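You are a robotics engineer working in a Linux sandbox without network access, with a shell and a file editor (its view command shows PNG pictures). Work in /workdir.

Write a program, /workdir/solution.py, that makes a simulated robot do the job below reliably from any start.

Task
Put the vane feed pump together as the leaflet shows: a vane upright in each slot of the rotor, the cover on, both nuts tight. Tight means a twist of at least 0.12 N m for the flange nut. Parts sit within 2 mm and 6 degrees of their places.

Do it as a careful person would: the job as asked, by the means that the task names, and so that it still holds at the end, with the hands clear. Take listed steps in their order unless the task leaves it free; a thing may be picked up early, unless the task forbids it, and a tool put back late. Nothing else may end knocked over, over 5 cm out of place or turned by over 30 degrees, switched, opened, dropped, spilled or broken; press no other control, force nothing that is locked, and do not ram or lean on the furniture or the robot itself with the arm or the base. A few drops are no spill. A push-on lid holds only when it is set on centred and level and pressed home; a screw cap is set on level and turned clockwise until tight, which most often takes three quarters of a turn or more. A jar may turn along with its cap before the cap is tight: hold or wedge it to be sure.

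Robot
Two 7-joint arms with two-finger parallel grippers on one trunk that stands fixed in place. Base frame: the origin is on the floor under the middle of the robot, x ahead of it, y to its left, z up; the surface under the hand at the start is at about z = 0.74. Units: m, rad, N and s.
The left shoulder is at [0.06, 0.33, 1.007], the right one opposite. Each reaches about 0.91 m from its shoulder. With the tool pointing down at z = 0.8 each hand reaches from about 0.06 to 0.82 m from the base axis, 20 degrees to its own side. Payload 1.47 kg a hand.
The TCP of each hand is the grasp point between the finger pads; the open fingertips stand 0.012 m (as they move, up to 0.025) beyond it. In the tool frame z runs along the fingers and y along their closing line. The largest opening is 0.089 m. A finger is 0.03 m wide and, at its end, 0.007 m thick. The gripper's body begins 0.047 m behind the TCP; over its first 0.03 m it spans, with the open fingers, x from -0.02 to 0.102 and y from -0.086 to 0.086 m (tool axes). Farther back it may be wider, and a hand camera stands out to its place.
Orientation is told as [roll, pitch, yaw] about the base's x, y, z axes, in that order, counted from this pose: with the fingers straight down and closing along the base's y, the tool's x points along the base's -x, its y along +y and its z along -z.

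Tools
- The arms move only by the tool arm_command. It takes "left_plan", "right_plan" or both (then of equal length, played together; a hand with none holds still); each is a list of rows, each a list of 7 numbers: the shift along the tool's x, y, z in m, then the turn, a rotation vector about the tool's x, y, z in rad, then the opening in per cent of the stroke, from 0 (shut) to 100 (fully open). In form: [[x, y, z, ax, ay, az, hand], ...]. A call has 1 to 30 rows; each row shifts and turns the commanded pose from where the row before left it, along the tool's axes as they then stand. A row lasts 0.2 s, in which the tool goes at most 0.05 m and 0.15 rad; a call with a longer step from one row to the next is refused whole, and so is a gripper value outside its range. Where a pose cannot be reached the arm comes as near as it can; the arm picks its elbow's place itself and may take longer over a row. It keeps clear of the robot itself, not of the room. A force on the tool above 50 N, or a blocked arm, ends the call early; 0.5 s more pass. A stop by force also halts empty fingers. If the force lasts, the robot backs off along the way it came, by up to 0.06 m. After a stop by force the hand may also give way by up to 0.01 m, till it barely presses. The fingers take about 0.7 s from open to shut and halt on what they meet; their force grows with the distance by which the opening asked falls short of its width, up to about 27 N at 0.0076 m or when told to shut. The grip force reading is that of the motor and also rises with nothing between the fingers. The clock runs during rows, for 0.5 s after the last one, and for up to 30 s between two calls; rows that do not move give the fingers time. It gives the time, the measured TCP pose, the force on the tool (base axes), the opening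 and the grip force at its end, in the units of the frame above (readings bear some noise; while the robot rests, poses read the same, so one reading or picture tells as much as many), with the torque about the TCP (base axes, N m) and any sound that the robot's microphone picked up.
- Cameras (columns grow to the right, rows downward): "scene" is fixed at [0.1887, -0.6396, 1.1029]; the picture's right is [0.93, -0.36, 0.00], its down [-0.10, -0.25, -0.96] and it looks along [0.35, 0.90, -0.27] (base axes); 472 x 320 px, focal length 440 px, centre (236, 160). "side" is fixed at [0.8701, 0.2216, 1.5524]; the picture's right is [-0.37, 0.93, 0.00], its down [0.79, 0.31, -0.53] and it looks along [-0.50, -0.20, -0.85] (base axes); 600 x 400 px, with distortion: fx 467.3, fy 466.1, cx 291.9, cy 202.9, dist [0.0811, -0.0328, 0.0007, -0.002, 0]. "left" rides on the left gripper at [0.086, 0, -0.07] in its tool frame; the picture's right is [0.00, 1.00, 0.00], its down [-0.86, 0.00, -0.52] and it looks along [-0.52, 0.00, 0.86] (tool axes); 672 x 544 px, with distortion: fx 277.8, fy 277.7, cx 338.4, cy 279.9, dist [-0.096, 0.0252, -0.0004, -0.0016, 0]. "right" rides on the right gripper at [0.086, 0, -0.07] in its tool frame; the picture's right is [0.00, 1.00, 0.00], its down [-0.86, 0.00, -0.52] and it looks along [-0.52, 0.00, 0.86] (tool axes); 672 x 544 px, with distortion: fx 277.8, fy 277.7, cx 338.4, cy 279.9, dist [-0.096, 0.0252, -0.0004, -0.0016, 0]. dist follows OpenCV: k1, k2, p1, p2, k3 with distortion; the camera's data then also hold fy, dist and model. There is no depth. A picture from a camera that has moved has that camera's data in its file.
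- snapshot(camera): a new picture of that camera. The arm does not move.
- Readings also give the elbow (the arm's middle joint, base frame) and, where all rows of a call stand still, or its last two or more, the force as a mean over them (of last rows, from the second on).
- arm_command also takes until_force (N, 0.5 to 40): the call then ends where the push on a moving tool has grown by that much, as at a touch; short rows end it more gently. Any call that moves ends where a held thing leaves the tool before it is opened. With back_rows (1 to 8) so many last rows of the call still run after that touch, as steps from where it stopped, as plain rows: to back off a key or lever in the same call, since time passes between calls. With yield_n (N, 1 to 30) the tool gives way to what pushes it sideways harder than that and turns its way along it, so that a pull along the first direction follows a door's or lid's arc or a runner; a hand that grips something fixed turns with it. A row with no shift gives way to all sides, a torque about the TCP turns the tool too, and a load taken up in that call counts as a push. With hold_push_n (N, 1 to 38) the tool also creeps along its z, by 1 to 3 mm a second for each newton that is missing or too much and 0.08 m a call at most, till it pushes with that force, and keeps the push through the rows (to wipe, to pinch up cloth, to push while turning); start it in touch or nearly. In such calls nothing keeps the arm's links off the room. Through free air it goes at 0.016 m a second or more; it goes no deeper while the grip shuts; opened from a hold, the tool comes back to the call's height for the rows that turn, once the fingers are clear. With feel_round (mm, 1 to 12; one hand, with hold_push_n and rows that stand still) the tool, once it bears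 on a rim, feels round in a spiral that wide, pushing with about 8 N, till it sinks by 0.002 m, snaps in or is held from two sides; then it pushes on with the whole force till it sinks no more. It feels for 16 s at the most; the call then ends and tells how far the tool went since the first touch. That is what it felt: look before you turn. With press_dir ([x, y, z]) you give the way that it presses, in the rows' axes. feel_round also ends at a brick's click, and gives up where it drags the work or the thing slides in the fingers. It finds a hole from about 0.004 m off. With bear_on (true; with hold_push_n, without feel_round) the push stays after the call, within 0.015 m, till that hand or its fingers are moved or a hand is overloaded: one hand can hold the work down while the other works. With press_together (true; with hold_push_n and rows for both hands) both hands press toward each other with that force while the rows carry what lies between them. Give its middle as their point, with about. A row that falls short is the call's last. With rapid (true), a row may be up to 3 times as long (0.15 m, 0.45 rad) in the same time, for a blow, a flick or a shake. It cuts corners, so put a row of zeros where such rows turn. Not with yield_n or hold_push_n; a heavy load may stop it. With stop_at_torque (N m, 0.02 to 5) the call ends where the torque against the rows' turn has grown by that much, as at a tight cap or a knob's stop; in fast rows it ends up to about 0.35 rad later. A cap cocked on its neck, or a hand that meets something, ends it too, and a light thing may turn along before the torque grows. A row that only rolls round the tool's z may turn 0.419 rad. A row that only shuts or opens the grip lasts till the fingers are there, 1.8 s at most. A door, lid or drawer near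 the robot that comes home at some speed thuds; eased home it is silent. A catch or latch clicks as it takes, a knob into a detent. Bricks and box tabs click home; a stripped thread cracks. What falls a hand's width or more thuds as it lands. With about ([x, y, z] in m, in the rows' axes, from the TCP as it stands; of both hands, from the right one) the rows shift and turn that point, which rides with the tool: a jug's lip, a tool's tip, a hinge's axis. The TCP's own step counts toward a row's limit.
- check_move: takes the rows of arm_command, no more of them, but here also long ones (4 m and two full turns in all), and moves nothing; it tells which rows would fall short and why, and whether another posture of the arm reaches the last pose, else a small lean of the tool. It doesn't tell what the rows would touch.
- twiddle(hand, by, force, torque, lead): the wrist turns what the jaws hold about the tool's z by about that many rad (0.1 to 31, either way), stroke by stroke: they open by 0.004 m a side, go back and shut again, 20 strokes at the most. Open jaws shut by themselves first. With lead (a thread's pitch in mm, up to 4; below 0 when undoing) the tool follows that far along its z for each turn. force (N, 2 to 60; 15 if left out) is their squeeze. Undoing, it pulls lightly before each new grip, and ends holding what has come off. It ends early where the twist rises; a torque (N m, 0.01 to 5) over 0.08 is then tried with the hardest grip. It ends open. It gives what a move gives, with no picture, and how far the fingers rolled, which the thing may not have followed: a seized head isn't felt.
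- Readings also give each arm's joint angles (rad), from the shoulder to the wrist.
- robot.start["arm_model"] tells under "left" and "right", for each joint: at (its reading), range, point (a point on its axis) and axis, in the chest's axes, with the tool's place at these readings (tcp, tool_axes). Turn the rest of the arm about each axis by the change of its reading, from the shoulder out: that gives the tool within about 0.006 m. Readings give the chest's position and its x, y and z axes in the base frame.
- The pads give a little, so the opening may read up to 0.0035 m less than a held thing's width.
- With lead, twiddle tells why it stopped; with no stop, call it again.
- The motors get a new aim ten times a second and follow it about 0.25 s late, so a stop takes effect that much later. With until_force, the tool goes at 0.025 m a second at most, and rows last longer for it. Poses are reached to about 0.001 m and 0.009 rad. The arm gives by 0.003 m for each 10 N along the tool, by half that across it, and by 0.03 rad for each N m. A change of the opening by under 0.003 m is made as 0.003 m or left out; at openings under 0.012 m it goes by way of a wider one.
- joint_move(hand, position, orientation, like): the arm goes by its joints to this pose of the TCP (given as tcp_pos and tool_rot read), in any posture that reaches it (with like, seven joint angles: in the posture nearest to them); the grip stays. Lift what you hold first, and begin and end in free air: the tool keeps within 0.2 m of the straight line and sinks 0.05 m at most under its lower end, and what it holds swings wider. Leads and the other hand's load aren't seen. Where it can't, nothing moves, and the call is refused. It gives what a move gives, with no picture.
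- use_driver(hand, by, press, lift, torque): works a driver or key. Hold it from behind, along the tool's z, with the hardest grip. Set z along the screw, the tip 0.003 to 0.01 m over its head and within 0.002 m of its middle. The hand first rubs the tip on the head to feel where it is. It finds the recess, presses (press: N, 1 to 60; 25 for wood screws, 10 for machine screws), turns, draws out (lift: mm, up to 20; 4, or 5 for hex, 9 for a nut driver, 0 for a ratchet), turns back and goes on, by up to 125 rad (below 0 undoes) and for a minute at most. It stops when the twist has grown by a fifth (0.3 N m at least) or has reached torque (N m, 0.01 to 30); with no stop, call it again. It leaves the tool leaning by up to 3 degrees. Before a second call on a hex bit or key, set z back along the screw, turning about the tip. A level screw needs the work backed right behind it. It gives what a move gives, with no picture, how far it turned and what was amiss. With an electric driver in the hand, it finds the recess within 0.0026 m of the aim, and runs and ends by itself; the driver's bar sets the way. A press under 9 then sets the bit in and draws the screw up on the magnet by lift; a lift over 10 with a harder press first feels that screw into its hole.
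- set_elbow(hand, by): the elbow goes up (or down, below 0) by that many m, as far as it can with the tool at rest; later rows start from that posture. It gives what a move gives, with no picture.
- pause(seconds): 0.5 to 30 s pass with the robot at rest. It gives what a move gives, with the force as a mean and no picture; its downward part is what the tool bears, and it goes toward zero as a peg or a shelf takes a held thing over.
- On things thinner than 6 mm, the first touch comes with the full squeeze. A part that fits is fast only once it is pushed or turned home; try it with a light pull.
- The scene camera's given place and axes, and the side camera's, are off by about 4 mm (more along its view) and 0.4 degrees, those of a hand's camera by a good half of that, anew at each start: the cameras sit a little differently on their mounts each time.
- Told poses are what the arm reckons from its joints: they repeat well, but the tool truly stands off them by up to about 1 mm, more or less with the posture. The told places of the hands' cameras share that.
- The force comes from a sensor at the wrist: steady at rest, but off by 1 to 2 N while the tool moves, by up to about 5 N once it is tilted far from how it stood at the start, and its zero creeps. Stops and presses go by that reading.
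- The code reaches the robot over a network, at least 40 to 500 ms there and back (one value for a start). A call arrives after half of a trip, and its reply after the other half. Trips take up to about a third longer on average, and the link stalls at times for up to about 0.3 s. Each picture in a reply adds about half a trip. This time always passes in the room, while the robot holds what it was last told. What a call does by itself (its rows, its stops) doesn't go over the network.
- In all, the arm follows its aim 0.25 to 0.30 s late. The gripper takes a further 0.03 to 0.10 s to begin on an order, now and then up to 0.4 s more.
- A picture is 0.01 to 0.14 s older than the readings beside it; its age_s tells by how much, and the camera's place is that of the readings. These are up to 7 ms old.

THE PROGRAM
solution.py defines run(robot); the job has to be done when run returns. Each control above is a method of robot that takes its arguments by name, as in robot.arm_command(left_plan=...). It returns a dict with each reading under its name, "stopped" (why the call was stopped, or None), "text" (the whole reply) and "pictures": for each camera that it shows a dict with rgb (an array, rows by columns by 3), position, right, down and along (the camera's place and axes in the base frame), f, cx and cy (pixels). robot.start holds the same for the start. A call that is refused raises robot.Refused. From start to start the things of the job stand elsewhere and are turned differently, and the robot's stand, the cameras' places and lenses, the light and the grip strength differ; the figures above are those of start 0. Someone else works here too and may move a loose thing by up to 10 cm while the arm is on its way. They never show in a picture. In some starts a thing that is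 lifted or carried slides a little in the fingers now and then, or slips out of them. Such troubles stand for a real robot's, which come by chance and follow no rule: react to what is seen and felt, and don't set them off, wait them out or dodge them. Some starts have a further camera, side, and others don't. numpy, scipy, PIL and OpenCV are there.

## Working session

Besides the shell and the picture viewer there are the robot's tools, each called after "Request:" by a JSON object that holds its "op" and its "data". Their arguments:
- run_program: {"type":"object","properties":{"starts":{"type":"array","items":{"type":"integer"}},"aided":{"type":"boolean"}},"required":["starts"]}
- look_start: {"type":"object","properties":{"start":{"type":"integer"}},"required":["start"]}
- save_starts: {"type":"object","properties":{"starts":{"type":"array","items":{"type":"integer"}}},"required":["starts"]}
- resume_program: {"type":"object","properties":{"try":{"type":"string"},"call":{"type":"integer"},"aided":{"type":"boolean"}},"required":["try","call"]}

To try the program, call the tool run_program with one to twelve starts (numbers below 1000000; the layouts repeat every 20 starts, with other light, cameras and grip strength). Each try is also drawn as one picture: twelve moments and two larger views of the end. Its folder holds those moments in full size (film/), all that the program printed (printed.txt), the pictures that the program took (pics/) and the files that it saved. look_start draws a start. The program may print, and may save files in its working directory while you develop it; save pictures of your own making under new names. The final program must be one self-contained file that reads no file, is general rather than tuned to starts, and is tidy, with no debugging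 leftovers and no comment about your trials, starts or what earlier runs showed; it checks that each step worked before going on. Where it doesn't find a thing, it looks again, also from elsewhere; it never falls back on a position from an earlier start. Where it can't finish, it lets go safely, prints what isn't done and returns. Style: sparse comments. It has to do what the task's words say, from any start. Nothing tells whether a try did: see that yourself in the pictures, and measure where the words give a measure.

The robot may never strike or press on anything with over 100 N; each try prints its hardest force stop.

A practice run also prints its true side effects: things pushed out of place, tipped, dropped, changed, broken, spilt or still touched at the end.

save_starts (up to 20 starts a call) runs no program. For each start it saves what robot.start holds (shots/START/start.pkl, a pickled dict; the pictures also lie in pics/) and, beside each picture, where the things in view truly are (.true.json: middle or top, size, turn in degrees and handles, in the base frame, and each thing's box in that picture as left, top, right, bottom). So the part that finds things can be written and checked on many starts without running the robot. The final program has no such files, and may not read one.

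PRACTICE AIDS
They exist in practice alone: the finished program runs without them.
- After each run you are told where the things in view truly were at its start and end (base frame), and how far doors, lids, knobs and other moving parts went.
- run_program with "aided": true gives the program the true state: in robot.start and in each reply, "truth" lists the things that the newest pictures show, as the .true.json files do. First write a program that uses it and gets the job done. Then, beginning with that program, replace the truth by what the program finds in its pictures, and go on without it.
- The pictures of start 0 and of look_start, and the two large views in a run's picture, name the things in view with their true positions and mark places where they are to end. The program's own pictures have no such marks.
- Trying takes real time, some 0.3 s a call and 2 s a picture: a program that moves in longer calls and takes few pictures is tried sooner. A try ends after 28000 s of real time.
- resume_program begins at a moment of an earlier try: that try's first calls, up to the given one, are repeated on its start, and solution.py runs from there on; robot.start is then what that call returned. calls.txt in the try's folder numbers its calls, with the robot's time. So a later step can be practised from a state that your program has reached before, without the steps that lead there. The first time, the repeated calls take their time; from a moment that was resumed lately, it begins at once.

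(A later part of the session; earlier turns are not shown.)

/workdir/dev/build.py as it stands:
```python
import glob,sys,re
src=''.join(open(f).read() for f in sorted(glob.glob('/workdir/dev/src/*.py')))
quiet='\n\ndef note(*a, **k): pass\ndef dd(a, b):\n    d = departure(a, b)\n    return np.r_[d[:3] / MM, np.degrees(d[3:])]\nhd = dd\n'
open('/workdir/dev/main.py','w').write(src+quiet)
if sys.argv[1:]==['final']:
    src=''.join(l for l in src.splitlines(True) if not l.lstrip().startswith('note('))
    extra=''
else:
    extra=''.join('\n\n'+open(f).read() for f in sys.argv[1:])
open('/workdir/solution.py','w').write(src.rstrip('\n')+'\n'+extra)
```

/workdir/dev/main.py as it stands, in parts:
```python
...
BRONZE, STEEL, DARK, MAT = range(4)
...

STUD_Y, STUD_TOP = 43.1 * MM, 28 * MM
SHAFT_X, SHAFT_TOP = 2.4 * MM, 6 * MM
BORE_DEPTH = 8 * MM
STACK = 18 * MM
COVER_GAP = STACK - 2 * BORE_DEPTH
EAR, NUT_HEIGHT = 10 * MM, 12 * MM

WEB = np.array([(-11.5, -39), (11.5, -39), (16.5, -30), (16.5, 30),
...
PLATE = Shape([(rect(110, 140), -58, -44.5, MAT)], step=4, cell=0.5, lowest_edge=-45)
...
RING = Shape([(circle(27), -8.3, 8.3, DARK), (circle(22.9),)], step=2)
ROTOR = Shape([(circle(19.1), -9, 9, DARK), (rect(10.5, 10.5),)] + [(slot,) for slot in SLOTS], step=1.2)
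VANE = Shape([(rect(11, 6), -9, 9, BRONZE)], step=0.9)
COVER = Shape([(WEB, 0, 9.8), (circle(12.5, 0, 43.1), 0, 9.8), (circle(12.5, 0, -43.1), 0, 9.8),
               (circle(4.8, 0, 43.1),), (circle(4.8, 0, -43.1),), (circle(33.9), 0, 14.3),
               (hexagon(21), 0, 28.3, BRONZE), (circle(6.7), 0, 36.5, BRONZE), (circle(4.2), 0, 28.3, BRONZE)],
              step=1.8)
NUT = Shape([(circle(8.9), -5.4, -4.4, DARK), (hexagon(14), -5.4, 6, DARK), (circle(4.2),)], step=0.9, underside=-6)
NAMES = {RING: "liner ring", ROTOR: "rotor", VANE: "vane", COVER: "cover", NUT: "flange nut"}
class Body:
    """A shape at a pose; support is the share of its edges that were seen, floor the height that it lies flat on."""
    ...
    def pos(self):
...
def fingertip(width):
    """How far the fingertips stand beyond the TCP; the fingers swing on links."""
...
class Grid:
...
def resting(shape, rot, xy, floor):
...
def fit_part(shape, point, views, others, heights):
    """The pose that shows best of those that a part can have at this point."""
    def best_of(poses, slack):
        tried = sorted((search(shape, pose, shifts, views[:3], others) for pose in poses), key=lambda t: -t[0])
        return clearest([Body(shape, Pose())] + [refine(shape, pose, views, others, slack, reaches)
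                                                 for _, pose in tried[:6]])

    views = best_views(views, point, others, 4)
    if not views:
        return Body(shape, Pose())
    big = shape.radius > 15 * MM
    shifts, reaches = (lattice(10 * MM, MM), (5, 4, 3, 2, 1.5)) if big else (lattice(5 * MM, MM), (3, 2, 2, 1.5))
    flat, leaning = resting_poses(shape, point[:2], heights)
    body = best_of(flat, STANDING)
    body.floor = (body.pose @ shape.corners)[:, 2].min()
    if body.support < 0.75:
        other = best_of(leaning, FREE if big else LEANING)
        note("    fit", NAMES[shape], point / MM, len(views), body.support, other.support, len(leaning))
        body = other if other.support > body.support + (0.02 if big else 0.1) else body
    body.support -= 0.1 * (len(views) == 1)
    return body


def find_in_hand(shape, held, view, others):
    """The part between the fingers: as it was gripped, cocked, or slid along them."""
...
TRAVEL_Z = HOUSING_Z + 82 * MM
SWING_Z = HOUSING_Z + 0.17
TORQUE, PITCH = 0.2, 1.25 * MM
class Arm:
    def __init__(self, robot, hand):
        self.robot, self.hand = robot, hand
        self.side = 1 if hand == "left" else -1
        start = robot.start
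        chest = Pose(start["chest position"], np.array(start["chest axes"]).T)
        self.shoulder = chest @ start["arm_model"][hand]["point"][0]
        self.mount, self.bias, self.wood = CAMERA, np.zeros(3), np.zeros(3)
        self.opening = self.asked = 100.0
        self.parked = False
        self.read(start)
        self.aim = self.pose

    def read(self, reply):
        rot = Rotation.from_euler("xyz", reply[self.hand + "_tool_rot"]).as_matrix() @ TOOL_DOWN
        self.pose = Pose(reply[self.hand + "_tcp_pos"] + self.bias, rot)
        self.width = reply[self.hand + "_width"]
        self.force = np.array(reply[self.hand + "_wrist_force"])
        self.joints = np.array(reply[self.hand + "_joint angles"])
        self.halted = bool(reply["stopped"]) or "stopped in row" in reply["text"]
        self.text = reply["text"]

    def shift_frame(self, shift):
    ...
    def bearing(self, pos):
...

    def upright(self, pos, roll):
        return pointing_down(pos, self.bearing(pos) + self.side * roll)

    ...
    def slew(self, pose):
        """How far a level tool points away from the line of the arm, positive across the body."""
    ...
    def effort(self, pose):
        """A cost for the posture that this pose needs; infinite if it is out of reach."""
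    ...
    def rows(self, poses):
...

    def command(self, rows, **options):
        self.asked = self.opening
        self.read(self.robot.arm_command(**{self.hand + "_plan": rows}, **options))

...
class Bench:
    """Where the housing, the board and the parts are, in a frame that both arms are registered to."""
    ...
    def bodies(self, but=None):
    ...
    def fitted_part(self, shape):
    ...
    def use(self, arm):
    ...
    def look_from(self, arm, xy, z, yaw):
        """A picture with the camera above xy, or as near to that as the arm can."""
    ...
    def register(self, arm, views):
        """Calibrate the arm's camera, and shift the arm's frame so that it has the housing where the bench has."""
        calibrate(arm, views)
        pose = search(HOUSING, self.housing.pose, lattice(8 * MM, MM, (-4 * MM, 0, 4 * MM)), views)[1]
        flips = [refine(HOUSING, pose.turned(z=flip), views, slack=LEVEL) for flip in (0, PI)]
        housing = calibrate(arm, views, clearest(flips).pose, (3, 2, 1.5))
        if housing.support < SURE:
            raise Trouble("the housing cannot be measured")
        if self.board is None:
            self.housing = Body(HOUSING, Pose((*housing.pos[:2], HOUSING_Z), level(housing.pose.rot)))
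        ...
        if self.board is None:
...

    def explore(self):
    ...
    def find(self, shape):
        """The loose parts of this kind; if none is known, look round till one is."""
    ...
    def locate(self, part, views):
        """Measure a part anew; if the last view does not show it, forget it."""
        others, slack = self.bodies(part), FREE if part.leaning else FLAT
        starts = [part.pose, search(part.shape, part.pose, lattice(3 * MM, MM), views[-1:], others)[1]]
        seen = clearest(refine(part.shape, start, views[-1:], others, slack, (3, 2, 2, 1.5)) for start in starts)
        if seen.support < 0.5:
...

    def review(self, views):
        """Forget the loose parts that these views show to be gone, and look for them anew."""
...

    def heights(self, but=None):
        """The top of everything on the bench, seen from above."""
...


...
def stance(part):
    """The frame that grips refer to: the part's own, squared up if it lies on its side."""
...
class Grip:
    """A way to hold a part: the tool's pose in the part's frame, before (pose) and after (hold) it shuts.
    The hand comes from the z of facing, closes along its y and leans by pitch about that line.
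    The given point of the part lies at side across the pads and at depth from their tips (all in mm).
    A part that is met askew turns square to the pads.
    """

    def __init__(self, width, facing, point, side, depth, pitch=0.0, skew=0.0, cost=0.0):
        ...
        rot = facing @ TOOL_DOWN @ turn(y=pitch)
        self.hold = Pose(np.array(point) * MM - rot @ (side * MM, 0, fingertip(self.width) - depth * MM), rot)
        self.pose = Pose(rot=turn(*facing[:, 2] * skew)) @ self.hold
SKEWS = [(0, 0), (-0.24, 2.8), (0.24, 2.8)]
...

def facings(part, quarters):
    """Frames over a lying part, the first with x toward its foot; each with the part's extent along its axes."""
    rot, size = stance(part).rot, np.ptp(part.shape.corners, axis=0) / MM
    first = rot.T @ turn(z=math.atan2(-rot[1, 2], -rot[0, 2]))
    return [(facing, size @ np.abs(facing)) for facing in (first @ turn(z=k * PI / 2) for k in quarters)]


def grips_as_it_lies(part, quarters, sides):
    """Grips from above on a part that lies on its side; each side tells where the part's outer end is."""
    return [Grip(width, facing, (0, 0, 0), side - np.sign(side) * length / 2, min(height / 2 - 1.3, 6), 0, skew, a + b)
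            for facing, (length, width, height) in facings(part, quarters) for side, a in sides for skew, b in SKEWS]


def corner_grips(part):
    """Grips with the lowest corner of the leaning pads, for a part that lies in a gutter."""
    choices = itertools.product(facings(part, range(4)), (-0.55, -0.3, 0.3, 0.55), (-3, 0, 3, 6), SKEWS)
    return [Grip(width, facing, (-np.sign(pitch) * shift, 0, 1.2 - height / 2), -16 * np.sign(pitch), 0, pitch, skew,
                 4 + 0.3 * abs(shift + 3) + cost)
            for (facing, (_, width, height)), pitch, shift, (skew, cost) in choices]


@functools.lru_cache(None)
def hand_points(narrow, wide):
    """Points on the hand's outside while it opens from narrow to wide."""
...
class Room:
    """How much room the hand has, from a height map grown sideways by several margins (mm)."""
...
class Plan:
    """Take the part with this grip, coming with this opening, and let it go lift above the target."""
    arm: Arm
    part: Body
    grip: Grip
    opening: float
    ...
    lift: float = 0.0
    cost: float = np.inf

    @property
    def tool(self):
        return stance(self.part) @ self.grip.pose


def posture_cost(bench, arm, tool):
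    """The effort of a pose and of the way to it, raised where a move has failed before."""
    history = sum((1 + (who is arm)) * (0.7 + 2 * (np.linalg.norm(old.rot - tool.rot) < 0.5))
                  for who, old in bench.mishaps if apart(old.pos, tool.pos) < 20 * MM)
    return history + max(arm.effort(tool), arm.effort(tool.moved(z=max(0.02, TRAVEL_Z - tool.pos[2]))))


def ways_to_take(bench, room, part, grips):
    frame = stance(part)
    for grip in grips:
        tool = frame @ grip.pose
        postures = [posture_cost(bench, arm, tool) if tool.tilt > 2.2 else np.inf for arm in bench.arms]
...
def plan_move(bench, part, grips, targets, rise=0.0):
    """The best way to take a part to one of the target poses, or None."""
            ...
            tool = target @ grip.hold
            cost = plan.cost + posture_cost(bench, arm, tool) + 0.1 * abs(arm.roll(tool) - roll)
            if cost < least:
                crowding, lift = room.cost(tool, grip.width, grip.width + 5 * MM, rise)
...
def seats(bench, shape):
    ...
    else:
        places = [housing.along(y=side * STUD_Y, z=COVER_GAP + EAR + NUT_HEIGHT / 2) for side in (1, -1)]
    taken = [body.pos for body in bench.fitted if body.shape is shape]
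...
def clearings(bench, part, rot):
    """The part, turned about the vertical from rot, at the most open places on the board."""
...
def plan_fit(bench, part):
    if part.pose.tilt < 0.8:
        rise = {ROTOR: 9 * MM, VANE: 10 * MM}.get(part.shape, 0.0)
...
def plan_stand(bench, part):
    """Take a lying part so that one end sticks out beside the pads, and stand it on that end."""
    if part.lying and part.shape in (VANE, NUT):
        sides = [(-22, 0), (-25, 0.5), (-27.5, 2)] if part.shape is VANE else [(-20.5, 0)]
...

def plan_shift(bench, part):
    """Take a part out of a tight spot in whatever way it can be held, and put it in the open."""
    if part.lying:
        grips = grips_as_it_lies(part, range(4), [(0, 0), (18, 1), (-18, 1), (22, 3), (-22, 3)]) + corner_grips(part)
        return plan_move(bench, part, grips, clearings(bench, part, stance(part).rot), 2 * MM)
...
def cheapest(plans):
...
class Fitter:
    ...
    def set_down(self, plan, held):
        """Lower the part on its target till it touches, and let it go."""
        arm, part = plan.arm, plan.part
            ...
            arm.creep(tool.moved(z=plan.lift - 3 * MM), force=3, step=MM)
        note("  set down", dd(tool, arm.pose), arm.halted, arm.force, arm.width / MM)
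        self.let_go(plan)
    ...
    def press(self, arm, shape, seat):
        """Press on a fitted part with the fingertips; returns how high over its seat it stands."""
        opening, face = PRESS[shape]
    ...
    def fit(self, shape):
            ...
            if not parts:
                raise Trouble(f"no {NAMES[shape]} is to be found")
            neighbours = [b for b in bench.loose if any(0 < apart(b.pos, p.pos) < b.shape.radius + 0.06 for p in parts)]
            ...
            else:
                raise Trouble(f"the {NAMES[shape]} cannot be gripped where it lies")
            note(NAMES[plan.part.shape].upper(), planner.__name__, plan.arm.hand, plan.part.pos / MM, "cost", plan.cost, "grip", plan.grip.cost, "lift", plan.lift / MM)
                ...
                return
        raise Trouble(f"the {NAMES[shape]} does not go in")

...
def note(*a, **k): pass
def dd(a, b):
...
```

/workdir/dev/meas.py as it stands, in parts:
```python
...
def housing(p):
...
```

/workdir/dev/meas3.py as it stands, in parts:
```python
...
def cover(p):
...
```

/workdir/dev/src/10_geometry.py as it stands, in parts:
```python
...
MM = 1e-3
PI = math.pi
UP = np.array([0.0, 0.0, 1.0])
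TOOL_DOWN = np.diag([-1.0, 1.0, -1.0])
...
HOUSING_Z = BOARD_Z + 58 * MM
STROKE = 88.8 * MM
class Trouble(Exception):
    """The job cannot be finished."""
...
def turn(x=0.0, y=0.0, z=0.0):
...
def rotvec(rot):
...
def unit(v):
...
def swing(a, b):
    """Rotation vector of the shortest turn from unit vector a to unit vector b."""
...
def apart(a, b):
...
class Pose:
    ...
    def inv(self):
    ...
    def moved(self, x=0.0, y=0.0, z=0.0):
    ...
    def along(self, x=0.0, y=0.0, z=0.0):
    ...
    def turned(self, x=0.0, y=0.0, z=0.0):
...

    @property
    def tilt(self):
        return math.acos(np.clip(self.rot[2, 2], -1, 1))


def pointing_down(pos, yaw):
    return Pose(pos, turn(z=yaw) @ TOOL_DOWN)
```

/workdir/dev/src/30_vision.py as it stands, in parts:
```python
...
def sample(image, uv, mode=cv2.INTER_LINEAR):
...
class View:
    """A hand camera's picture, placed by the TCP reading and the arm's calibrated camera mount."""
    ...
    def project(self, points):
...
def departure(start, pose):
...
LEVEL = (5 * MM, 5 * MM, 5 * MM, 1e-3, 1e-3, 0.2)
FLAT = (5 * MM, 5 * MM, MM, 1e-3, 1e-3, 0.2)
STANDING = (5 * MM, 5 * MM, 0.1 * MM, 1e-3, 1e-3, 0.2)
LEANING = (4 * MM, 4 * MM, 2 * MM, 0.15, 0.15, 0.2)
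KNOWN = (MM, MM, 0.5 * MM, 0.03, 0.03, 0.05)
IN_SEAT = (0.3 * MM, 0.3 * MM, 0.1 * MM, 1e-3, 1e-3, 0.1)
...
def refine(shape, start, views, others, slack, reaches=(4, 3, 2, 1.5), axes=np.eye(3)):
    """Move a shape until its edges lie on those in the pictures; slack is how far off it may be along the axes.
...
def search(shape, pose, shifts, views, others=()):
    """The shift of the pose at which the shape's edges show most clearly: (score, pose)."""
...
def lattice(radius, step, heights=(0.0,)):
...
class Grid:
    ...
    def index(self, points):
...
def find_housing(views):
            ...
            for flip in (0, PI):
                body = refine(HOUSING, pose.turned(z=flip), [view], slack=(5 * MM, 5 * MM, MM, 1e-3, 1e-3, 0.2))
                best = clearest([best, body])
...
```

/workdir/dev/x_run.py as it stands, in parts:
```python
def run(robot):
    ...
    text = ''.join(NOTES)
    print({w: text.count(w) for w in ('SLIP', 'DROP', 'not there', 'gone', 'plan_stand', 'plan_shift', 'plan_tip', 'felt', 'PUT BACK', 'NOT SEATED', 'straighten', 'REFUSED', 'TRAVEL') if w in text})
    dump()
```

```bash
cd /workdir/dev; cat > ed.py <<'E'
import glob
def _file(a):
    hits=[f for f in sorted(glob.glob('/workdir/dev/src/*.py')) if a in open(f).read()]
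    if len(hits)!=1 or open(hits[0]).read().count(a)!=1:
        print('EDIT FAILED',len(hits),repr(a[:90])); return None
    return hits[0]
def sub(a, b):
    path=_file(a)
    if path: s=open(path).read(); open(path,'w').write(s.replace(a,b))
def between(a, b, new):
    path=_file(a)
    if path:
        s=open(path).read(); i=s.index(a)
        if b and b not in s[i+1:]: return print('EDIT FAILED end',repr(b))
        j=s.index(b,i+1) if b else len(s)
        open(path,'w').write(s[:i]+new+s[j:])
E
cat > src/70_work.py <<'E'
# ---------------------------------------------------------------- the job

STEPS = [RING, ROTOR, VANE, VANE, VANE, VANE, COVER, NUT, NUT]
# How high over its seat a part first meets the pump, and under which height it has found its way in.
ENTRY = {RING: 8 * MM, ROTOR: 18 * MM, VANE: 18 * MM, COVER: 26 * MM, NUT: 16 * MM}
INSIDE = {RING: 2.5 * MM, ROTOR: 11.5 * MM, VANE: 13 * MM, COVER: 2.5 * MM, NUT: 13 * MM}
# The opening with which the fingertips press on a fitted part, and the height of that face over its origin.
PRESS = {RING: (43 * MM, 9 * MM), ROTOR: (20 * MM, 9 * MM), VANE: (0.0, 9 * MM), COVER: (0.0, 36.5 * MM),
         NUT: (10 * MM, 6 * MM)}
FLUSH = 2 * MM


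class Fitter:
    def __init__(self, robot):
        self.robot, self.bench = robot, Bench(robot)
        self.plan, self.tight = None, 0

    def look_for(self, plan):
        """Forget where the part was, and look for it from two sides of where the hand is."""
        bench, arm = self.bench, plan.arm
        bench.loose.remove(plan.part)
        spot = arm.pose @ (0, 0, fingertip(arm.width))
        if arm.aim.tilt < 2:
            arm.turn_down()
        yaw = arm.bearing(spot) + arm.side * float(np.clip(arm.joints[6] + PI, 1.2, 2 * PI - 1.2))
        bench.review([bench.look_from(arm, (spot - turn(z=a) @ (0.03, 0, 0))[:2], HOUSING_Z + 0.11, a)
                      for a in (yaw - 0.7, yaw + 0.7)])

    def approach(self, plan):
        """Bring the open hand over the part, measuring it on the way; True if the plan still holds."""
        bench, arm, part = self.bench, plan.arm, plan.part
        bench.use(arm)
        arm.open(STROKE)
        above = arm.upright((*part.pos[:2], max(TRAVEL_Z, part.top + 0.07)), arm.roll(plan.tool))
        arm.travel(min((above.along(x=-x * MM) for x in (50, 25, 0)), key=lambda pose: arm.effort(pose) == np.inf))
        views = [arm.look()]
        if not bench.locate(part, views):
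            return False
        bench.review(views)
        if not has_room(bench, plan):
            return False
        arm.open(plan.opening)
        if not arm.travel(plan.over(26 * MM)):
            bench.mishaps.append((arm, plan.tool))
            return False
        return bench.locate(part, views + [arm.look()]) and has_room(bench, plan)

    def take(self, plan):
        """Pick the part up; True if it is in the hand."""
        arm, grip = plan.arm, plan.grip
        if not self.approach(plan):
            return False
        tool = plan.tool
        if arm.move(plan.over(8 * MM), step=0.01, rest=1, until_force=8):
            arm.creep(tool, force=4)
        note("  at part", dd(tool, arm.pose), arm.halted)
        if np.linalg.norm(arm.pose.pos - tool.pos) < (1.8 * MM if arm.halted else 3 * MM):
            arm.grip(0)
            note("  gripped", arm.width / MM, grip.width / MM, arm.force)
            if arm.holds(grip.width):
                plan.held, arm.load = grip.hold.inv().moved(*(tool.inv() @ arm.pose).pos * (-1, 0, -1)), grip.width
                arm.rise(ahead=max(self.bench.housing.pos[0] - 0.12 - plan.part.pos[0], 0))
                return True
            arm.grip(plan.opening)
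        self.bench.mishaps.append((arm, tool))
        arm.rise()
        return False

    def set_down(self, plan):
        """Lower the part on its target till it touches, and let it go."""
        arm, tool = plan.arm, plan.target @ plan.held.inv()
        arm.travel(tool.moved(z=plan.lift + 15 * MM))
        if arm.creep(tool.moved(z=plan.lift + 3 * MM), force=4):
            arm.creep(tool.moved(z=plan.lift - 3 * MM), force=3, step=MM)
        note("  set down", dd(tool, arm.pose), arm.halted, arm.force, arm.width / MM)
        arm.grip(arm.width + 5 * MM)
        arm.rise()

    def shift(self, plan):
        self.set_down(plan)
        self.look_for(plan)

    def put_back(self, plan):
        """Give the plan up, and set the part down in the open."""
        def cost(place):
            tool = place @ plan.held.inv()
            return plan.arm.effort(tool) + room.cost(tool, plan.grip.width, plan.opening, 5 * MM)[0]

        bench, part = self.bench, plan.part
        note("  PUT BACK")
        bench.mishaps.append((plan.arm, plan.target @ plan.held.inv()))
        if plan.arm.aim.tilt < 2:
            plan.arm.turn_down()
        room = Room(bench.heights(but=part))
        places = clearings(bench, part, np.eye(3) if part.upright else stance(part).rot)
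        plan.target, plan.lift = min(places, key=cost), 0.0
        self.shift(plan)

    def stand(self, plan):
        part = plan.part
        if not plan.arm.turn_level(plan.target @ plan.held.inv()):
            return self.put_back(plan)
        self.set_down(plan)
        part.pose = plan.target if plan.target.tilt < 2 else plan.target.turned(x=PI)
        part.floor = (part.pose @ part.shape.corners)[:, 2].min()
        plan.arm.turn_down()

    def sight(self, plan):
        """From one picture, measure the part in the hand; returns the target as this arm sees it."""
        bench, shape = self.bench, plan.part.shape
        view = plan.arm.look()
        part = find_in_hand(shape, plan.held, view, bench.fixed)
        plan.held = view.tool.inv() @ part.pose
        if shape is NUT:
            return plan.target
        change = bench.seen_change(bench.housing, Pose(), view, part, STANDING)
        if shape is VANE:
            change = bench.seen_change(bench.fitted_part(ROTOR), change, view, part, IN_SEAT)
        return change @ plan.target

    def enter(self, plan):
        """Lower the part from over its seat till it is well in; returns the seat as seen, or None."""
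        arm, shape = plan.arm, plan.part.shape
        entry, bottom = ENTRY[shape], plan.lift or -1.5 * MM
        for attempt in range(4):
            target = self.sight(plan)
            tool = target @ plan.held.inv()
            arm.descend(tool.moved(z=bottom), entry + 2 * MM - bottom)
            note("  down", dd(tool, arm.pose), arm.halted, arm.force, arm.width / MM)
            if attempt and arm.pose.pos[2] - tool.pos[2] > INSIDE[shape]:
                arm.feel()
                note("  felt", dd(tool, arm.pose))
            if arm.pose.pos[2] - tool.pos[2] < INSIDE[shape]:
                if shape is VANE:
                    inward = unit((self.bench.fitted_part(ROTOR).pos - plan.target.pos) * (1, 1, 0))
                    arm.creep(arm.aim.moved(*inward * 1.4 * MM), step=0.7 * MM)
                return target
            arm.move(Pose((*arm.aim.pos[:2], tool.pos[2] + entry + 10 * MM), arm.aim.rot), step=5 * MM, rest=2)
        return None

    def insert(self, plan):
        """Bring the part into its seat, let it slide home, press on it and see that it sits."""
        bench, arm, shape = self.bench, plan.arm, plan.part.shape
        target = None
        if arm.travel(plan.target.moved(z=ENTRY[shape] + 10 * MM) @ plan.held.inv()):
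            try:
                target = self.enter(plan)
            except Slip:
                note("  SLIP over the seat")
                target = plan.target
        if target is None:
            return self.put_back(plan)
        arm.grip(arm.width + 5 * MM)
        arm.move(arm.aim.moved(z=22 * MM), step=8 * MM)
        height = self.press(arm, shape, target)
        if shape is not NUT and FLUSH < height < 5 * MM:
            height = self.press(arm, shape, target, force=20)
        arm.rise()
        part = Body(shape, plan.target.moved(z=height if shape is NUT else 0))
        if not (-FLUSH < height < (INSIDE[NUT] if shape is NUT else FLUSH) and self.shows(arm, part)):
            note("  NOT SEATED")
            return self.look_for(plan)
        bench.loose.remove(plan.part)
        bench.fitted.append(part)

    def press(self, arm, shape, seat, force=8):
        """Press on a fitted part with the fingertips; returns how high over its seat it stands."""
        opening, face = PRESS[shape]
        tool = Pose(seat @ (0, 0, face + fingertip(opening)), turn(*swing(arm.aim.rot[:, 2], -UP)) @ arm.aim.rot)
        arm.open(opening)
        arm.move(Pose((*tool.pos[:2], arm.aim.pos[2]), tool.rot))
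        if arm.aim.pos[2] < tool.pos[2] + 5 * MM or arm.creep(tool.moved(z=3 * MM), force):
            arm.creep(tool.moved(z=-0.75 * force * MM), force, step=1.5 * MM)
        note("  pressed", (arm.pose.pos[2] - tool.pos[2]) / MM, arm.halted, arm.force, arm.width / MM)
        return arm.pose.pos[2] - tool.pos[2]

    def shows(self, arm, part):
        """Whether the part is to be seen in its seat, from where the hand is or from another side."""
        arm.open(STROKE)
        first = arm.roll(arm.aim)
        for roll in (first, first + math.copysign(1.2, PI - first)):
            arm.travel(arm.upright((*part.pos[:2], TRAVEL_Z + 10 * MM), roll).along(x=-25 * MM))
            view = arm.look()
            seen = refine(part.shape, part.pose, [view], self.bench.fixed, KNOWN)
            bronze = sample(view.colours, view.project(seen.pose @ [(0, 0, 9 * MM)]))[0, BRONZE]
            note("  check", dd(part.pose, seen.pose), seen.support, bronze)
            if seen.support > 0.42 and (part.shape is not VANE or bronze > 0.5):
                return True
        return False

    def choose(self, shape):
        """The next move toward having a part of this kind in the pump: its plan, and what to do once it is taken."""
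        bench = self.bench
        parts = bench.find(shape)
        if not parts:
            raise Trouble(f"no {NAMES[shape]} is to be found")
        neighbours = [b for b in bench.loose if any(0 < apart(b.pos, p.pos) < b.shape.radius + 0.06 for p in parts)]
        for planner, action, movable in ((plan_fit, self.insert, parts), (plan_stand, self.stand, parts),
                                         (plan_tip, self.shift, parts), (plan_shift, self.shift, parts),
                                         (plan_shift, self.shift, neighbours)):
            plan = cheapest(planner(bench, part) for part in movable)
            if plan:
                note(NAMES[plan.part.shape].upper(), planner.__name__, plan.arm.hand, plan.part.pos / MM, "tilt", round(math.degrees(plan.part.pose.tilt)), "cost", plan.cost, "grip", plan.grip.cost, "lift", plan.lift / MM)
                return plan, action
        raise Trouble(f"the {NAMES[shape]} cannot be gripped where it lies")

    def fit(self, shape):
        """Get one more part of this kind into the pump."""
        before = len(self.bench.fitted)
        for _ in range(20):
            self.plan, action = self.choose(shape)
            try:
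                if self.take(self.plan):
                    action(self.plan)
            except Slip:
                note("  SLIP", self.plan.arm.pose.pos / MM)
                self.look_for(self.plan)
            if len(self.bench.fitted) > before:
                return
        raise Trouble(f"the {NAMES[shape]} does not go in")

    def tighten(self, nut):
        """Run the nut down; True if it came tight and is felt to sit on the cover."""
        bench = self.bench
        seat = Pose((*nut.pos[:2], HOUSING_Z + NUT_SEAT))
        tools = [(arm, arm.upright(seat @ (0, 0, 1.2 * MM + fingertip(14 * MM)), PI)) for arm in bench.arms]
        arm, tool = min(tools, key=lambda choice: posture_cost(bench, *choice) + 0.7 * choice[0].parked)
        height, stop = max(nut.pos[2] - seat.pos[2], 0), ""
        note("TIGHTEN", arm.hand, height / MM)
        bench.use(arm)
        arm.open(23 * MM)
        if not (arm.travel(tool.moved(z=height + 20 * MM)) and arm.descend(tool.moved(z=height), 7 * MM)):
            bench.mishaps.append((arm, tool))
            return False
        for _ in range(10):
            stop = arm.twiddle(np.clip((height + 0.6 * MM) / PITCH * 2 * PI, 3, 16))
            height = max(arm.pose.pos[2] - tool.pos[2], 0)
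            note("  height", dd(tool, arm.pose))
            if stop:
                break
            arm.move(Pose(tool.moved(z=height).pos, turn(*swing(arm.aim.rot[:, 2], -UP)) @ arm.aim.rot))
        if height > 1.5 * FLUSH:
            arm.twiddle(-PI)
            arm.grip(23 * MM)
        arm.move(arm.aim.moved(z=16 * MM), step=8 * MM)
        height = self.press(arm, NUT, seat)
        nut.pose = seat.moved(z=height)
        arm.rise()
        return "torque" in stop and height < FLUSH

    def assemble(self):
        if self.bench.board is None:
            self.bench.explore()
        for shape in STEPS[len(self.bench.fitted):]:
            self.fit(shape)
        # Twice round, since drawing the second nut down can ease the first.
        for _ in range(2):
            self.tight = sum(any(self.tighten(nut) for _ in range(3)) for nut in self.bench.fitted[-2:])
        if self.tight < 2:
            raise Trouble("a flange nut does not come tight")

    def undone(self):
        parts = [f"fit a {NAMES[shape]}" for shape in STEPS[len(self.bench.fitted):]]
        return ", ".join(parts + ["tighten a flange nut"] * (2 - self.tight))

    def withdraw(self):
        """Put down what is still held, and take both hands away."""
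        with contextlib.suppress(Slip, self.robot.Refused):
            if self.plan and self.plan.arm.load:
                self.put_back(self.plan)
        for arm in self.bench.arms:
            with contextlib.suppress(Slip, self.robot.Refused):
                arm.park()


def run(robot):
    fitter = Fitter(robot)
    try:
        fitter.assemble()
        print("The pump is assembled and both nuts are tight.")
    except Exception as reason:
        print(f"Stopped: {reason}. Not done: {fitter.undone()}.")
    fitter.withdraw()
E
cat > e1.py <<'E'
from ed import sub, between
sub('[view], slack=(5 * MM, 5 * MM, MM, 1e-3, 1e-3, 0.2))','[view], (), FLAT)')
sub('best_of(leaning, FREE if big else LEANING)','best_of(leaning, LEANING)')
sub('''        self.parked = False
        self.read(start)''','''        self.parked, self.load = False, None
        self.read(start)''')
sub('''        self.force = np.array(reply[self.hand + "_wrist_force"])
''','''        note("", end="") or setattr(self, "force", np.array(reply[self.hand + "_wrist_force"]))
''')
sub('''        self.text = reply["text"]
''','')
sub('''    def upright(self, pos, roll):''','''    @property
    def twist(self):
        """How far the first joint has wandered from the line of the arm."""
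        return abs(self.joints[0] + self.side * self.bearing(self.pose.pos))

    def upright(self, pos, roll):''')
between('    def command(self, rows',None,'''    def command(self, poses, **options):
        self.asked = self.opening
        self.read(self.robot.arm_command(**{self.hand + "_plan": self.rows(poses)}, **options))
        self.track(poses[-1])

    def track(self, aim):
        """Keep the notion of the commanded pose in step with the readings, and mind what is held."""
        off = aim.inv() @ self.pose
        self.aim = Pose(self.pose.pos if self.halted or np.linalg.norm(off.pos) > 2.5 * MM else aim.pos,
                        self.pose.rot if np.linalg.norm(rotvec(off.rot)) > 0.02 else aim.rot)
        if self.load and not self.holds(self.load):
            self.load = None
            raise Slip

    def holds(self, width):
        return 0.55 * width - MM < self.width < width + 2.5 * MM

    def at(self, pose):
        return np.abs(departure(pose, self.pose) * (1, 1, 1, 0.08, 0.08, 0.08)).max() < 5 * MM

    def move(self, *goals, step=0.04, rest=0, **options):
        """Go through the goals; False if the move was stopped on the way."""
        self.parked = False
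        poses = self.path(goals, step)
        poses = [self.aim] * (self.opening != self.asked) + poses + [poses[-1]] * rest
        for i in range(0, len(poses) - 1, 30):
            self.command(poses[i:i + 31], **options)
            if self.halted:
                return False
        return True

    def travel(self, goal):
        """Go to the goal by way of a height that clears the pump; True if the hand got there."""
        def raised(pose):
            return [Pose((*pose.pos[:2], height), pose.rot)] * bool(pose.pos[2] < height - 8 * MM)

        for again in (False, True):
            if goal.tilt > 2 and (again or (self.twist > 1.1 and not self.load)):
                self.straighten()
            height = TRAVEL_Z + 35 * MM * max(math.sin(p.tilt) for p in (self.aim, goal)) ** 2
            over = (raised(goal) + [goal])[0]
            self.move(*raised(self.aim), over, rest=2, step=0.025 if self.load else 0.04)
            if over is not goal and self.at(over) and not self.move(goal, rest=2, step=0.01, until_force=12):
                note("  TRAVEL touched", self.pose.pos / MM, self.force)
                return False
            if self.at(goal):
                return True
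            note("  TRAVEL short", self.hand, goal.pos / MM, dd(goal, self.pose), self.joints)
        return False

    def rise(self, ahead=0.0):
        """Go straight up to the travelling height, or ahead by so much once clear of the loose parts."""
        self.move(self.aim.moved(z=10 * MM), step=5 * MM)
        top = Pose((*self.aim.pos[:2], max(self.aim.pos[2] + 20 * MM, TRAVEL_Z)), self.aim.rot)
        self.move(*[self.aim.moved(z=40 * MM)] * bool(ahead), top.moved(x=ahead))

    def creep(self, goal, force=5, step=3 * MM):
        """Go slowly to the goal or to a touch; False at a touch."""
        return self.move(goal, step=step, until_force=force)

    def descend(self, goal, height):
        """Come straight down on the goal, taking out at this height what the arm strays sideways."""
        if not self.creep(goal.moved(z=height + 3 * MM)):
            return False
        goal = goal.moved(*(goal.pos - self.pose.pos) * (0.8, 0.8, 0))
        return self.move(goal.moved(z=height), goal, step=3 * MM, until_force=5)

    def feel(self):
        self.command([self.aim] * 3, hold_push_n=10, feel_round=3)
        self.aim = Pose(self.pose.pos, self.aim.rot)

    def repose(self, pose, like):
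        """Change over to the posture nearest to these joint angles, high above the bench."""
        angles = Rotation.from_matrix(pose.rot @ TOOL_DOWN).as_euler("xyz")
        try:
            self.read(self.robot.joint_move(hand=self.hand, position=(pose.pos - self.bias).tolist(),
                                            orientation=angles.tolist(), like=[float(q) for q in like]))
        except self.robot.Refused:
            note("  REFUSED", self.hand, self.joints, np.array(like), str(__import__("sys").exc_info()[1])[:100])
            return False
        note("  repose", self.hand, self.joints, self.halted)
        self.aim = self.pose
        self.track(self.pose)
        return not self.halted

    def turn_level(self, pose):
        """Bring the tool level above the pose, with the wrist on top so that the forearm stays high."""
        way, azimuth = np.sign(self.slew(pose)), -self.side * self.bearing(pose.pos)
        like = [azimuth + 0.3 * way, 1.0, -0.8 * way, 2.0, 2.3 * way, 1.95, -2.5 * way]
        high = Pose((*pose.pos[:2], SWING_Z), pose.rot)
        for roll in (PI, PI - way):
            if self.travel(self.upright(high.pos, roll)) and self.repose(high.turned(y=-0.05), like):
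                return self.joints[5] > 0.3
            self.turn_down()
        return False

    def turn_down(self, roll=PI):
        """Bring the tool to point down, in the arm's plainest posture."""
        pose = self.upright((*self.aim.pos[:2], SWING_Z), roll)
        if abs(self.aim.pos[2] - SWING_Z) > 5 * MM:
            self.move(Pose(pose.pos, self.aim.rot))
        if not self.repose(pose, [-self.side * self.bearing(pose.pos), 0.2, 0.0, 1.7, 0.0, 1.4, roll - PI]):
            self.move(pose)

    def straighten(self):
        """Untwist the arm, at the distance where its upper arm stands upright and the hand swings least."""
        note("  straighten", self.hand, self.joints)
        roll = float(np.clip(self.roll(self.aim, self.joints[6] + PI), 0.8, 2 * PI - 0.8))
        spot = self.shoulder[:2] + (0.36, -0.2 * self.side)
        self.move(Pose((*self.aim.pos[:2], max(self.aim.pos[2], SWING_Z)), self.aim.rot),
                  self.upright((*spot, SWING_Z), roll))
        self.turn_down(roll)

    def twiddle(self, by):
        """Turn the nut between the fingers; tells why that stopped, if it did."""
        reply = self.robot.twiddle(hand=self.hand, by=float(by), force=15, torque=TORQUE,
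                                   lead=math.copysign(PITCH / MM, by))
        self.read(reply)
        self.open(self.width)
        self.aim, self.asked = self.pose, self.opening
        note("  twiddle", by, reply.get("fingers rolled"), reply.get("strokes"), reply["stopped"], self.force)
        return reply["stopped"] or ""

    def open(self, width):
        """Ask for this opening from the next move on."""
        self.opening, self.load = float(np.clip(100 * width / STROKE, 0, 100)), None

    def grip(self, width):
        self.open(width)
        self.command([self.aim] * 3)

    def look(self):
        return View(self.robot.snapshot(camera=self.hand)["pictures"][self.hand], self)

    def park(self):
        if not self.parked:
            roll = float(np.clip(self.joints[6] + PI, 0.8, 2 * PI - 0.8))
            self.travel(self.upright(self.shoulder + (0.27, 0.03 * self.side, 0.03), roll))
            self.parked = True


''')
sub('views, slack=LEVEL)','views, (), LEVEL)')
sub('''        others, slack = self.bodies(part), FREE if part.leaning else FLAT
        starts = [part.pose, search(part.shape, part.pose, lattice(3 * MM, MM), views[-1:], others)[1]]
''','''        others, slack = self.bodies(part), LEANING if part.leaning else FLAT
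        pose = part.pose if part.leaning else resting(part.shape, part.pose.rot, part.pos[:2], part.floor)
        starts = [pose, search(part.shape, pose, lattice(3 * MM, MM), views[-1:], others)[1]]
''')
sub('ROUGH','KNOWN')
sub('Pose(np.array(point) * MM - rot','Pose(facing @ point * MM - rot')
sub('''    The given point of the part lies at side across the pads and at depth from their tips (all in mm).
    A part that is met askew turns square to the pads.
''','''    The given point of the part (along the axes of facing) lies at side across the pads and at depth from
    their tips, all in mm. A part that is met askew turns square to the pads.
''')
between('def facings','@functools.lru_cache','''def facings(part, quarters):
    """Frames over an overturned part, the first with x toward its foot; each with the part's extent along its axes."""
    rot = stance(part).rot
    first = rot.T @ turn(z=math.atan2(-rot[1, 2], -rot[0, 2]))
    frames = [first @ turn(z=k * PI / 2) for k in quarters]
    return [(facing, np.ptp(part.shape.corners @ facing, axis=0) / MM) for facing in frames]


def grips_as_it_lies(part, quarters, sides):
    """Grips from above on an overturned part; each side tells where the part's outer end is."""
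    return [Grip(width, facing, (0, 0, 0), side - np.sign(side) * length / 2, min(height / 2 - 1.3, 6), 0, skew, a + b)
            for facing, (length, width, height) in facings(part, quarters) for side, a in sides for skew, b in SKEWS]


def corner_grips(part):
    """Grips with the lowest corner of the leaning pads, for a part that lies in a gutter."""
    choices = itertools.product(facings(part, range(4)), (-0.55, -0.3, 0.3, 0.55), (-3, 0, 3, 6), SKEWS)
    return [Grip(width, facing, (np.sign(pitch) * shift, 0, 1.2 - height / 2), -16 * np.sign(pitch), 0, pitch, skew,
                 4 + 0.3 * abs(shift - 5) + cost)
            for (facing, (_, width, height)), pitch, shift, (skew, cost) in choices]


''')
sub('''and let it go lift above the target."""''','''and let it go lift above the target.

    Once it is taken, held is the part's pose in the tool frame.
    """''')
sub('''    cost: float = np.inf
''','''    cost: float = np.inf
    held: Pose = None
''')
sub('''            cost = plan.cost + posture_cost(bench, arm, tool) + 0.1 * abs(arm.roll(tool) - roll)
''','''            way = 0.1 * abs(arm.roll(tool) - roll) + 2 * apart(target.pos, part.pos)
            cost = plan.cost + posture_cost(bench, arm, tool) + way
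''')
sub('z=COVER_GAP + EAR + NUT_HEIGHT / 2) for side','z=NUT_SEAT) for side')
sub('EAR, NUT_HEIGHT = 10 * MM, 12 * MM\n','NUT_SEAT = COVER_GAP + 16 * MM\n')
sub('''STUD_Y, STUD_TOP = 43.1 * MM, 28 * MM
SHAFT_X, SHAFT_TOP = 2.4 * MM, 6 * MM
''','''STUD_Y, SHAFT_X = 43.1 * MM, 2.4 * MM
''')
sub('if part.pose.tilt < 0.8:','if part.upright:')
sub('if part.lying and part.shape in (VANE, NUT):','if part.lying and not part.leaning and part.shape in (VANE, NUT):')
sub('''    if part.lying:
        grips = grips_as_it_lies(part, range(4)''','''    if not part.upright:
        grips = grips_as_it_lies(part, range(4)''')
sub('''def plan_shift(bench, part):''','''def plan_tip(bench, part):
    """Take a part that is on its head or its rim with a leaning hand, and put it down leaning the other way."""
    if part.upright or (part.lying and part.shape in (VANE, NUT)):
        return None
    plans = []
    for (facing, (_, width, _)), way in itertools.product(facings(part, (0, 2) if part.lying else range(4)), (1, -1)):
        grips = [Grip(width, facing, (0, 0, 0), -way * side, depth, 0.5 * way, cost=cost)
                 for side, depth, cost in ((0, 6, 0), (8, 0, 3))]
        rot = stance(part).rot @ turn(*facing[:, 1] * -1.12 * way)
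        plans.append(plan_move(bench, part, grips, clearings(bench, part, rot), 10 * MM))
    return cheapest(plans)


def plan_shift(bench, part):''')
sub('''        return stance(self.part) @ self.grip.pose

''','''        return stance(self.part) @ self.grip.pose

    def over(self, height):
        """The tool on its way to the grip, with the fingertips this high over the part."""
        part, tool = self.part, self.tool
        up = part.pose.rot[:, 2] if part.upright else UP
        return tool.moved(*up * (part.top - (tool @ (0, 0, fingertip(self.grip.width)))[2])).moved(z=height)


def has_room(bench, plan):
    room = Room(bench.heights(but=plan.part))
    return plan.part in bench.loose and room.cost(plan.tool, plan.grip.width, plan.opening, MM)[0] < np.inf

''')
sub('''    def heights(self, but=None):''','''    def seen_change(self, body, guess, view, held, slack):
        """The small shift with which this view shows a fixed body; the guess, if it does not show it well."""
        others = [other for other in self.fixed if other is not body and other.shape is not PLATE] + [held]
        seen = refine(body.shape, guess @ body.pose, [view], others, slack, (3, 2, 2, 1.5))
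        note("  seen", dd(guess @ body.pose, seen.pose), seen.support)
        return seen.pose @ body.pose.inv() if seen.support > 0.45 else guess

    def heights(self, but=None):''')
E
python3 e1.py; python3 build.py final; grep -n 'IN_HAND =\|FREE' src/*; python3 t_plan2.py
```

```text
src/30_vision.py:170:IN_HAND = (0.7 * MM, 0.5 * MM, 1.5 * MM, 0.03, 0.03, 0.03)
left 7.5 4.6 17.8 part [ 444.84 -150.15  748.05] corners [ 445.07 -147.16  740.35] [ 443.02 -174.36  757.07] lean 0.55 0.55 tilt 100 100 lift 0.0 [753.2  769.93]
right 3.2 3 17.8 part [440. -60. 758.] corners [418.94 -60.   769.51] [447.02 -60.   754.16] lean 0.5 0.62 tilt 180 116 lift 4.5 [747.94 766.54]
0.648611307144165
right 0.4 0 54.0 part [440. -60. 779.] corners [446.59 -75.58 781.41] [435.65 -49.72 766.06] lean 0.5 0.62 tilt 90 154 lift 0.0 [757.05 775.65]
0.3492143154144287
right 0.2 0 38.2 part [440.  -60.  771.1] corners [429.85 -64.65 758.16] [455.38 -52.96 773.51] lean 0.5 0.62 tilt 90 154 lift 0.0 [772.84 754.24]
0.3515923023223877
```

```bash
cd /workdir/dev; ls; ls src; wc -l src/*; cat build.py
```

```text
a.txt
b.txt
ba.pkl
build.py
cal.pkl
data.py
e1.py
ed.py
fing.py
found.pkl
found_0.pkl
found_8.pkl
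hpar.pkl
hpar2.pkl
ik.py
lg
lib0.py
m0.png
m1.png
main.py
meas.py
meas2.py
meas3.py
mont.py
show.py
src
src_v1
t_cal.py
t_cal2.py
t_cal3.py
t_col.py
t_dbg.py
t_find.py
t_h.py
t_housing.py
t_map.py
t_nut.py
t_plan.py
t_plan2.py
t_tw.py
t_x.py
truth.py
vis0.py
x_collect.py
x_log.py
x_run.py
x_t.py
10_geometry.py
20_models.py
30_vision.py
35_find.py
40_arm.py
50_bench.py
60_plan.py
70_work.py
   91 src/10_geometry.py
  170 src/20_models.py
  294 src/30_vision.py
  162 src/35_find.py
  237 src/40_arm.py
  156 src/50_bench.py
  255 src/60_plan.py
  283 src/70_work.py
 1648 total
import glob,sys,re
src=''.join(open(f).read() for f in sorted(glob.glob('/workdir/dev/src/*.py')))
quiet='\n\ndef note(*a, **k): pass\ndef dd(a, b):\n    d = departure(a, b)\n    return np.r_[d[:3] / MM, np.degrees(d[3:])]\nhd = dd\n'
open('/workdir/dev/main.py','w').write(src+quiet)
if sys.argv[1:]==['final']:
    src=''.join(l for l in src.splitlines(True) if not l.lstrip().startswith('note('))
    extra=''
else:
    extra=''.join('\n\n'+open(f).read() for f in sys.argv[1:])
open('/workdir/solution.py','w').write(src.rstrip('\n')+'\n'+extra)
```

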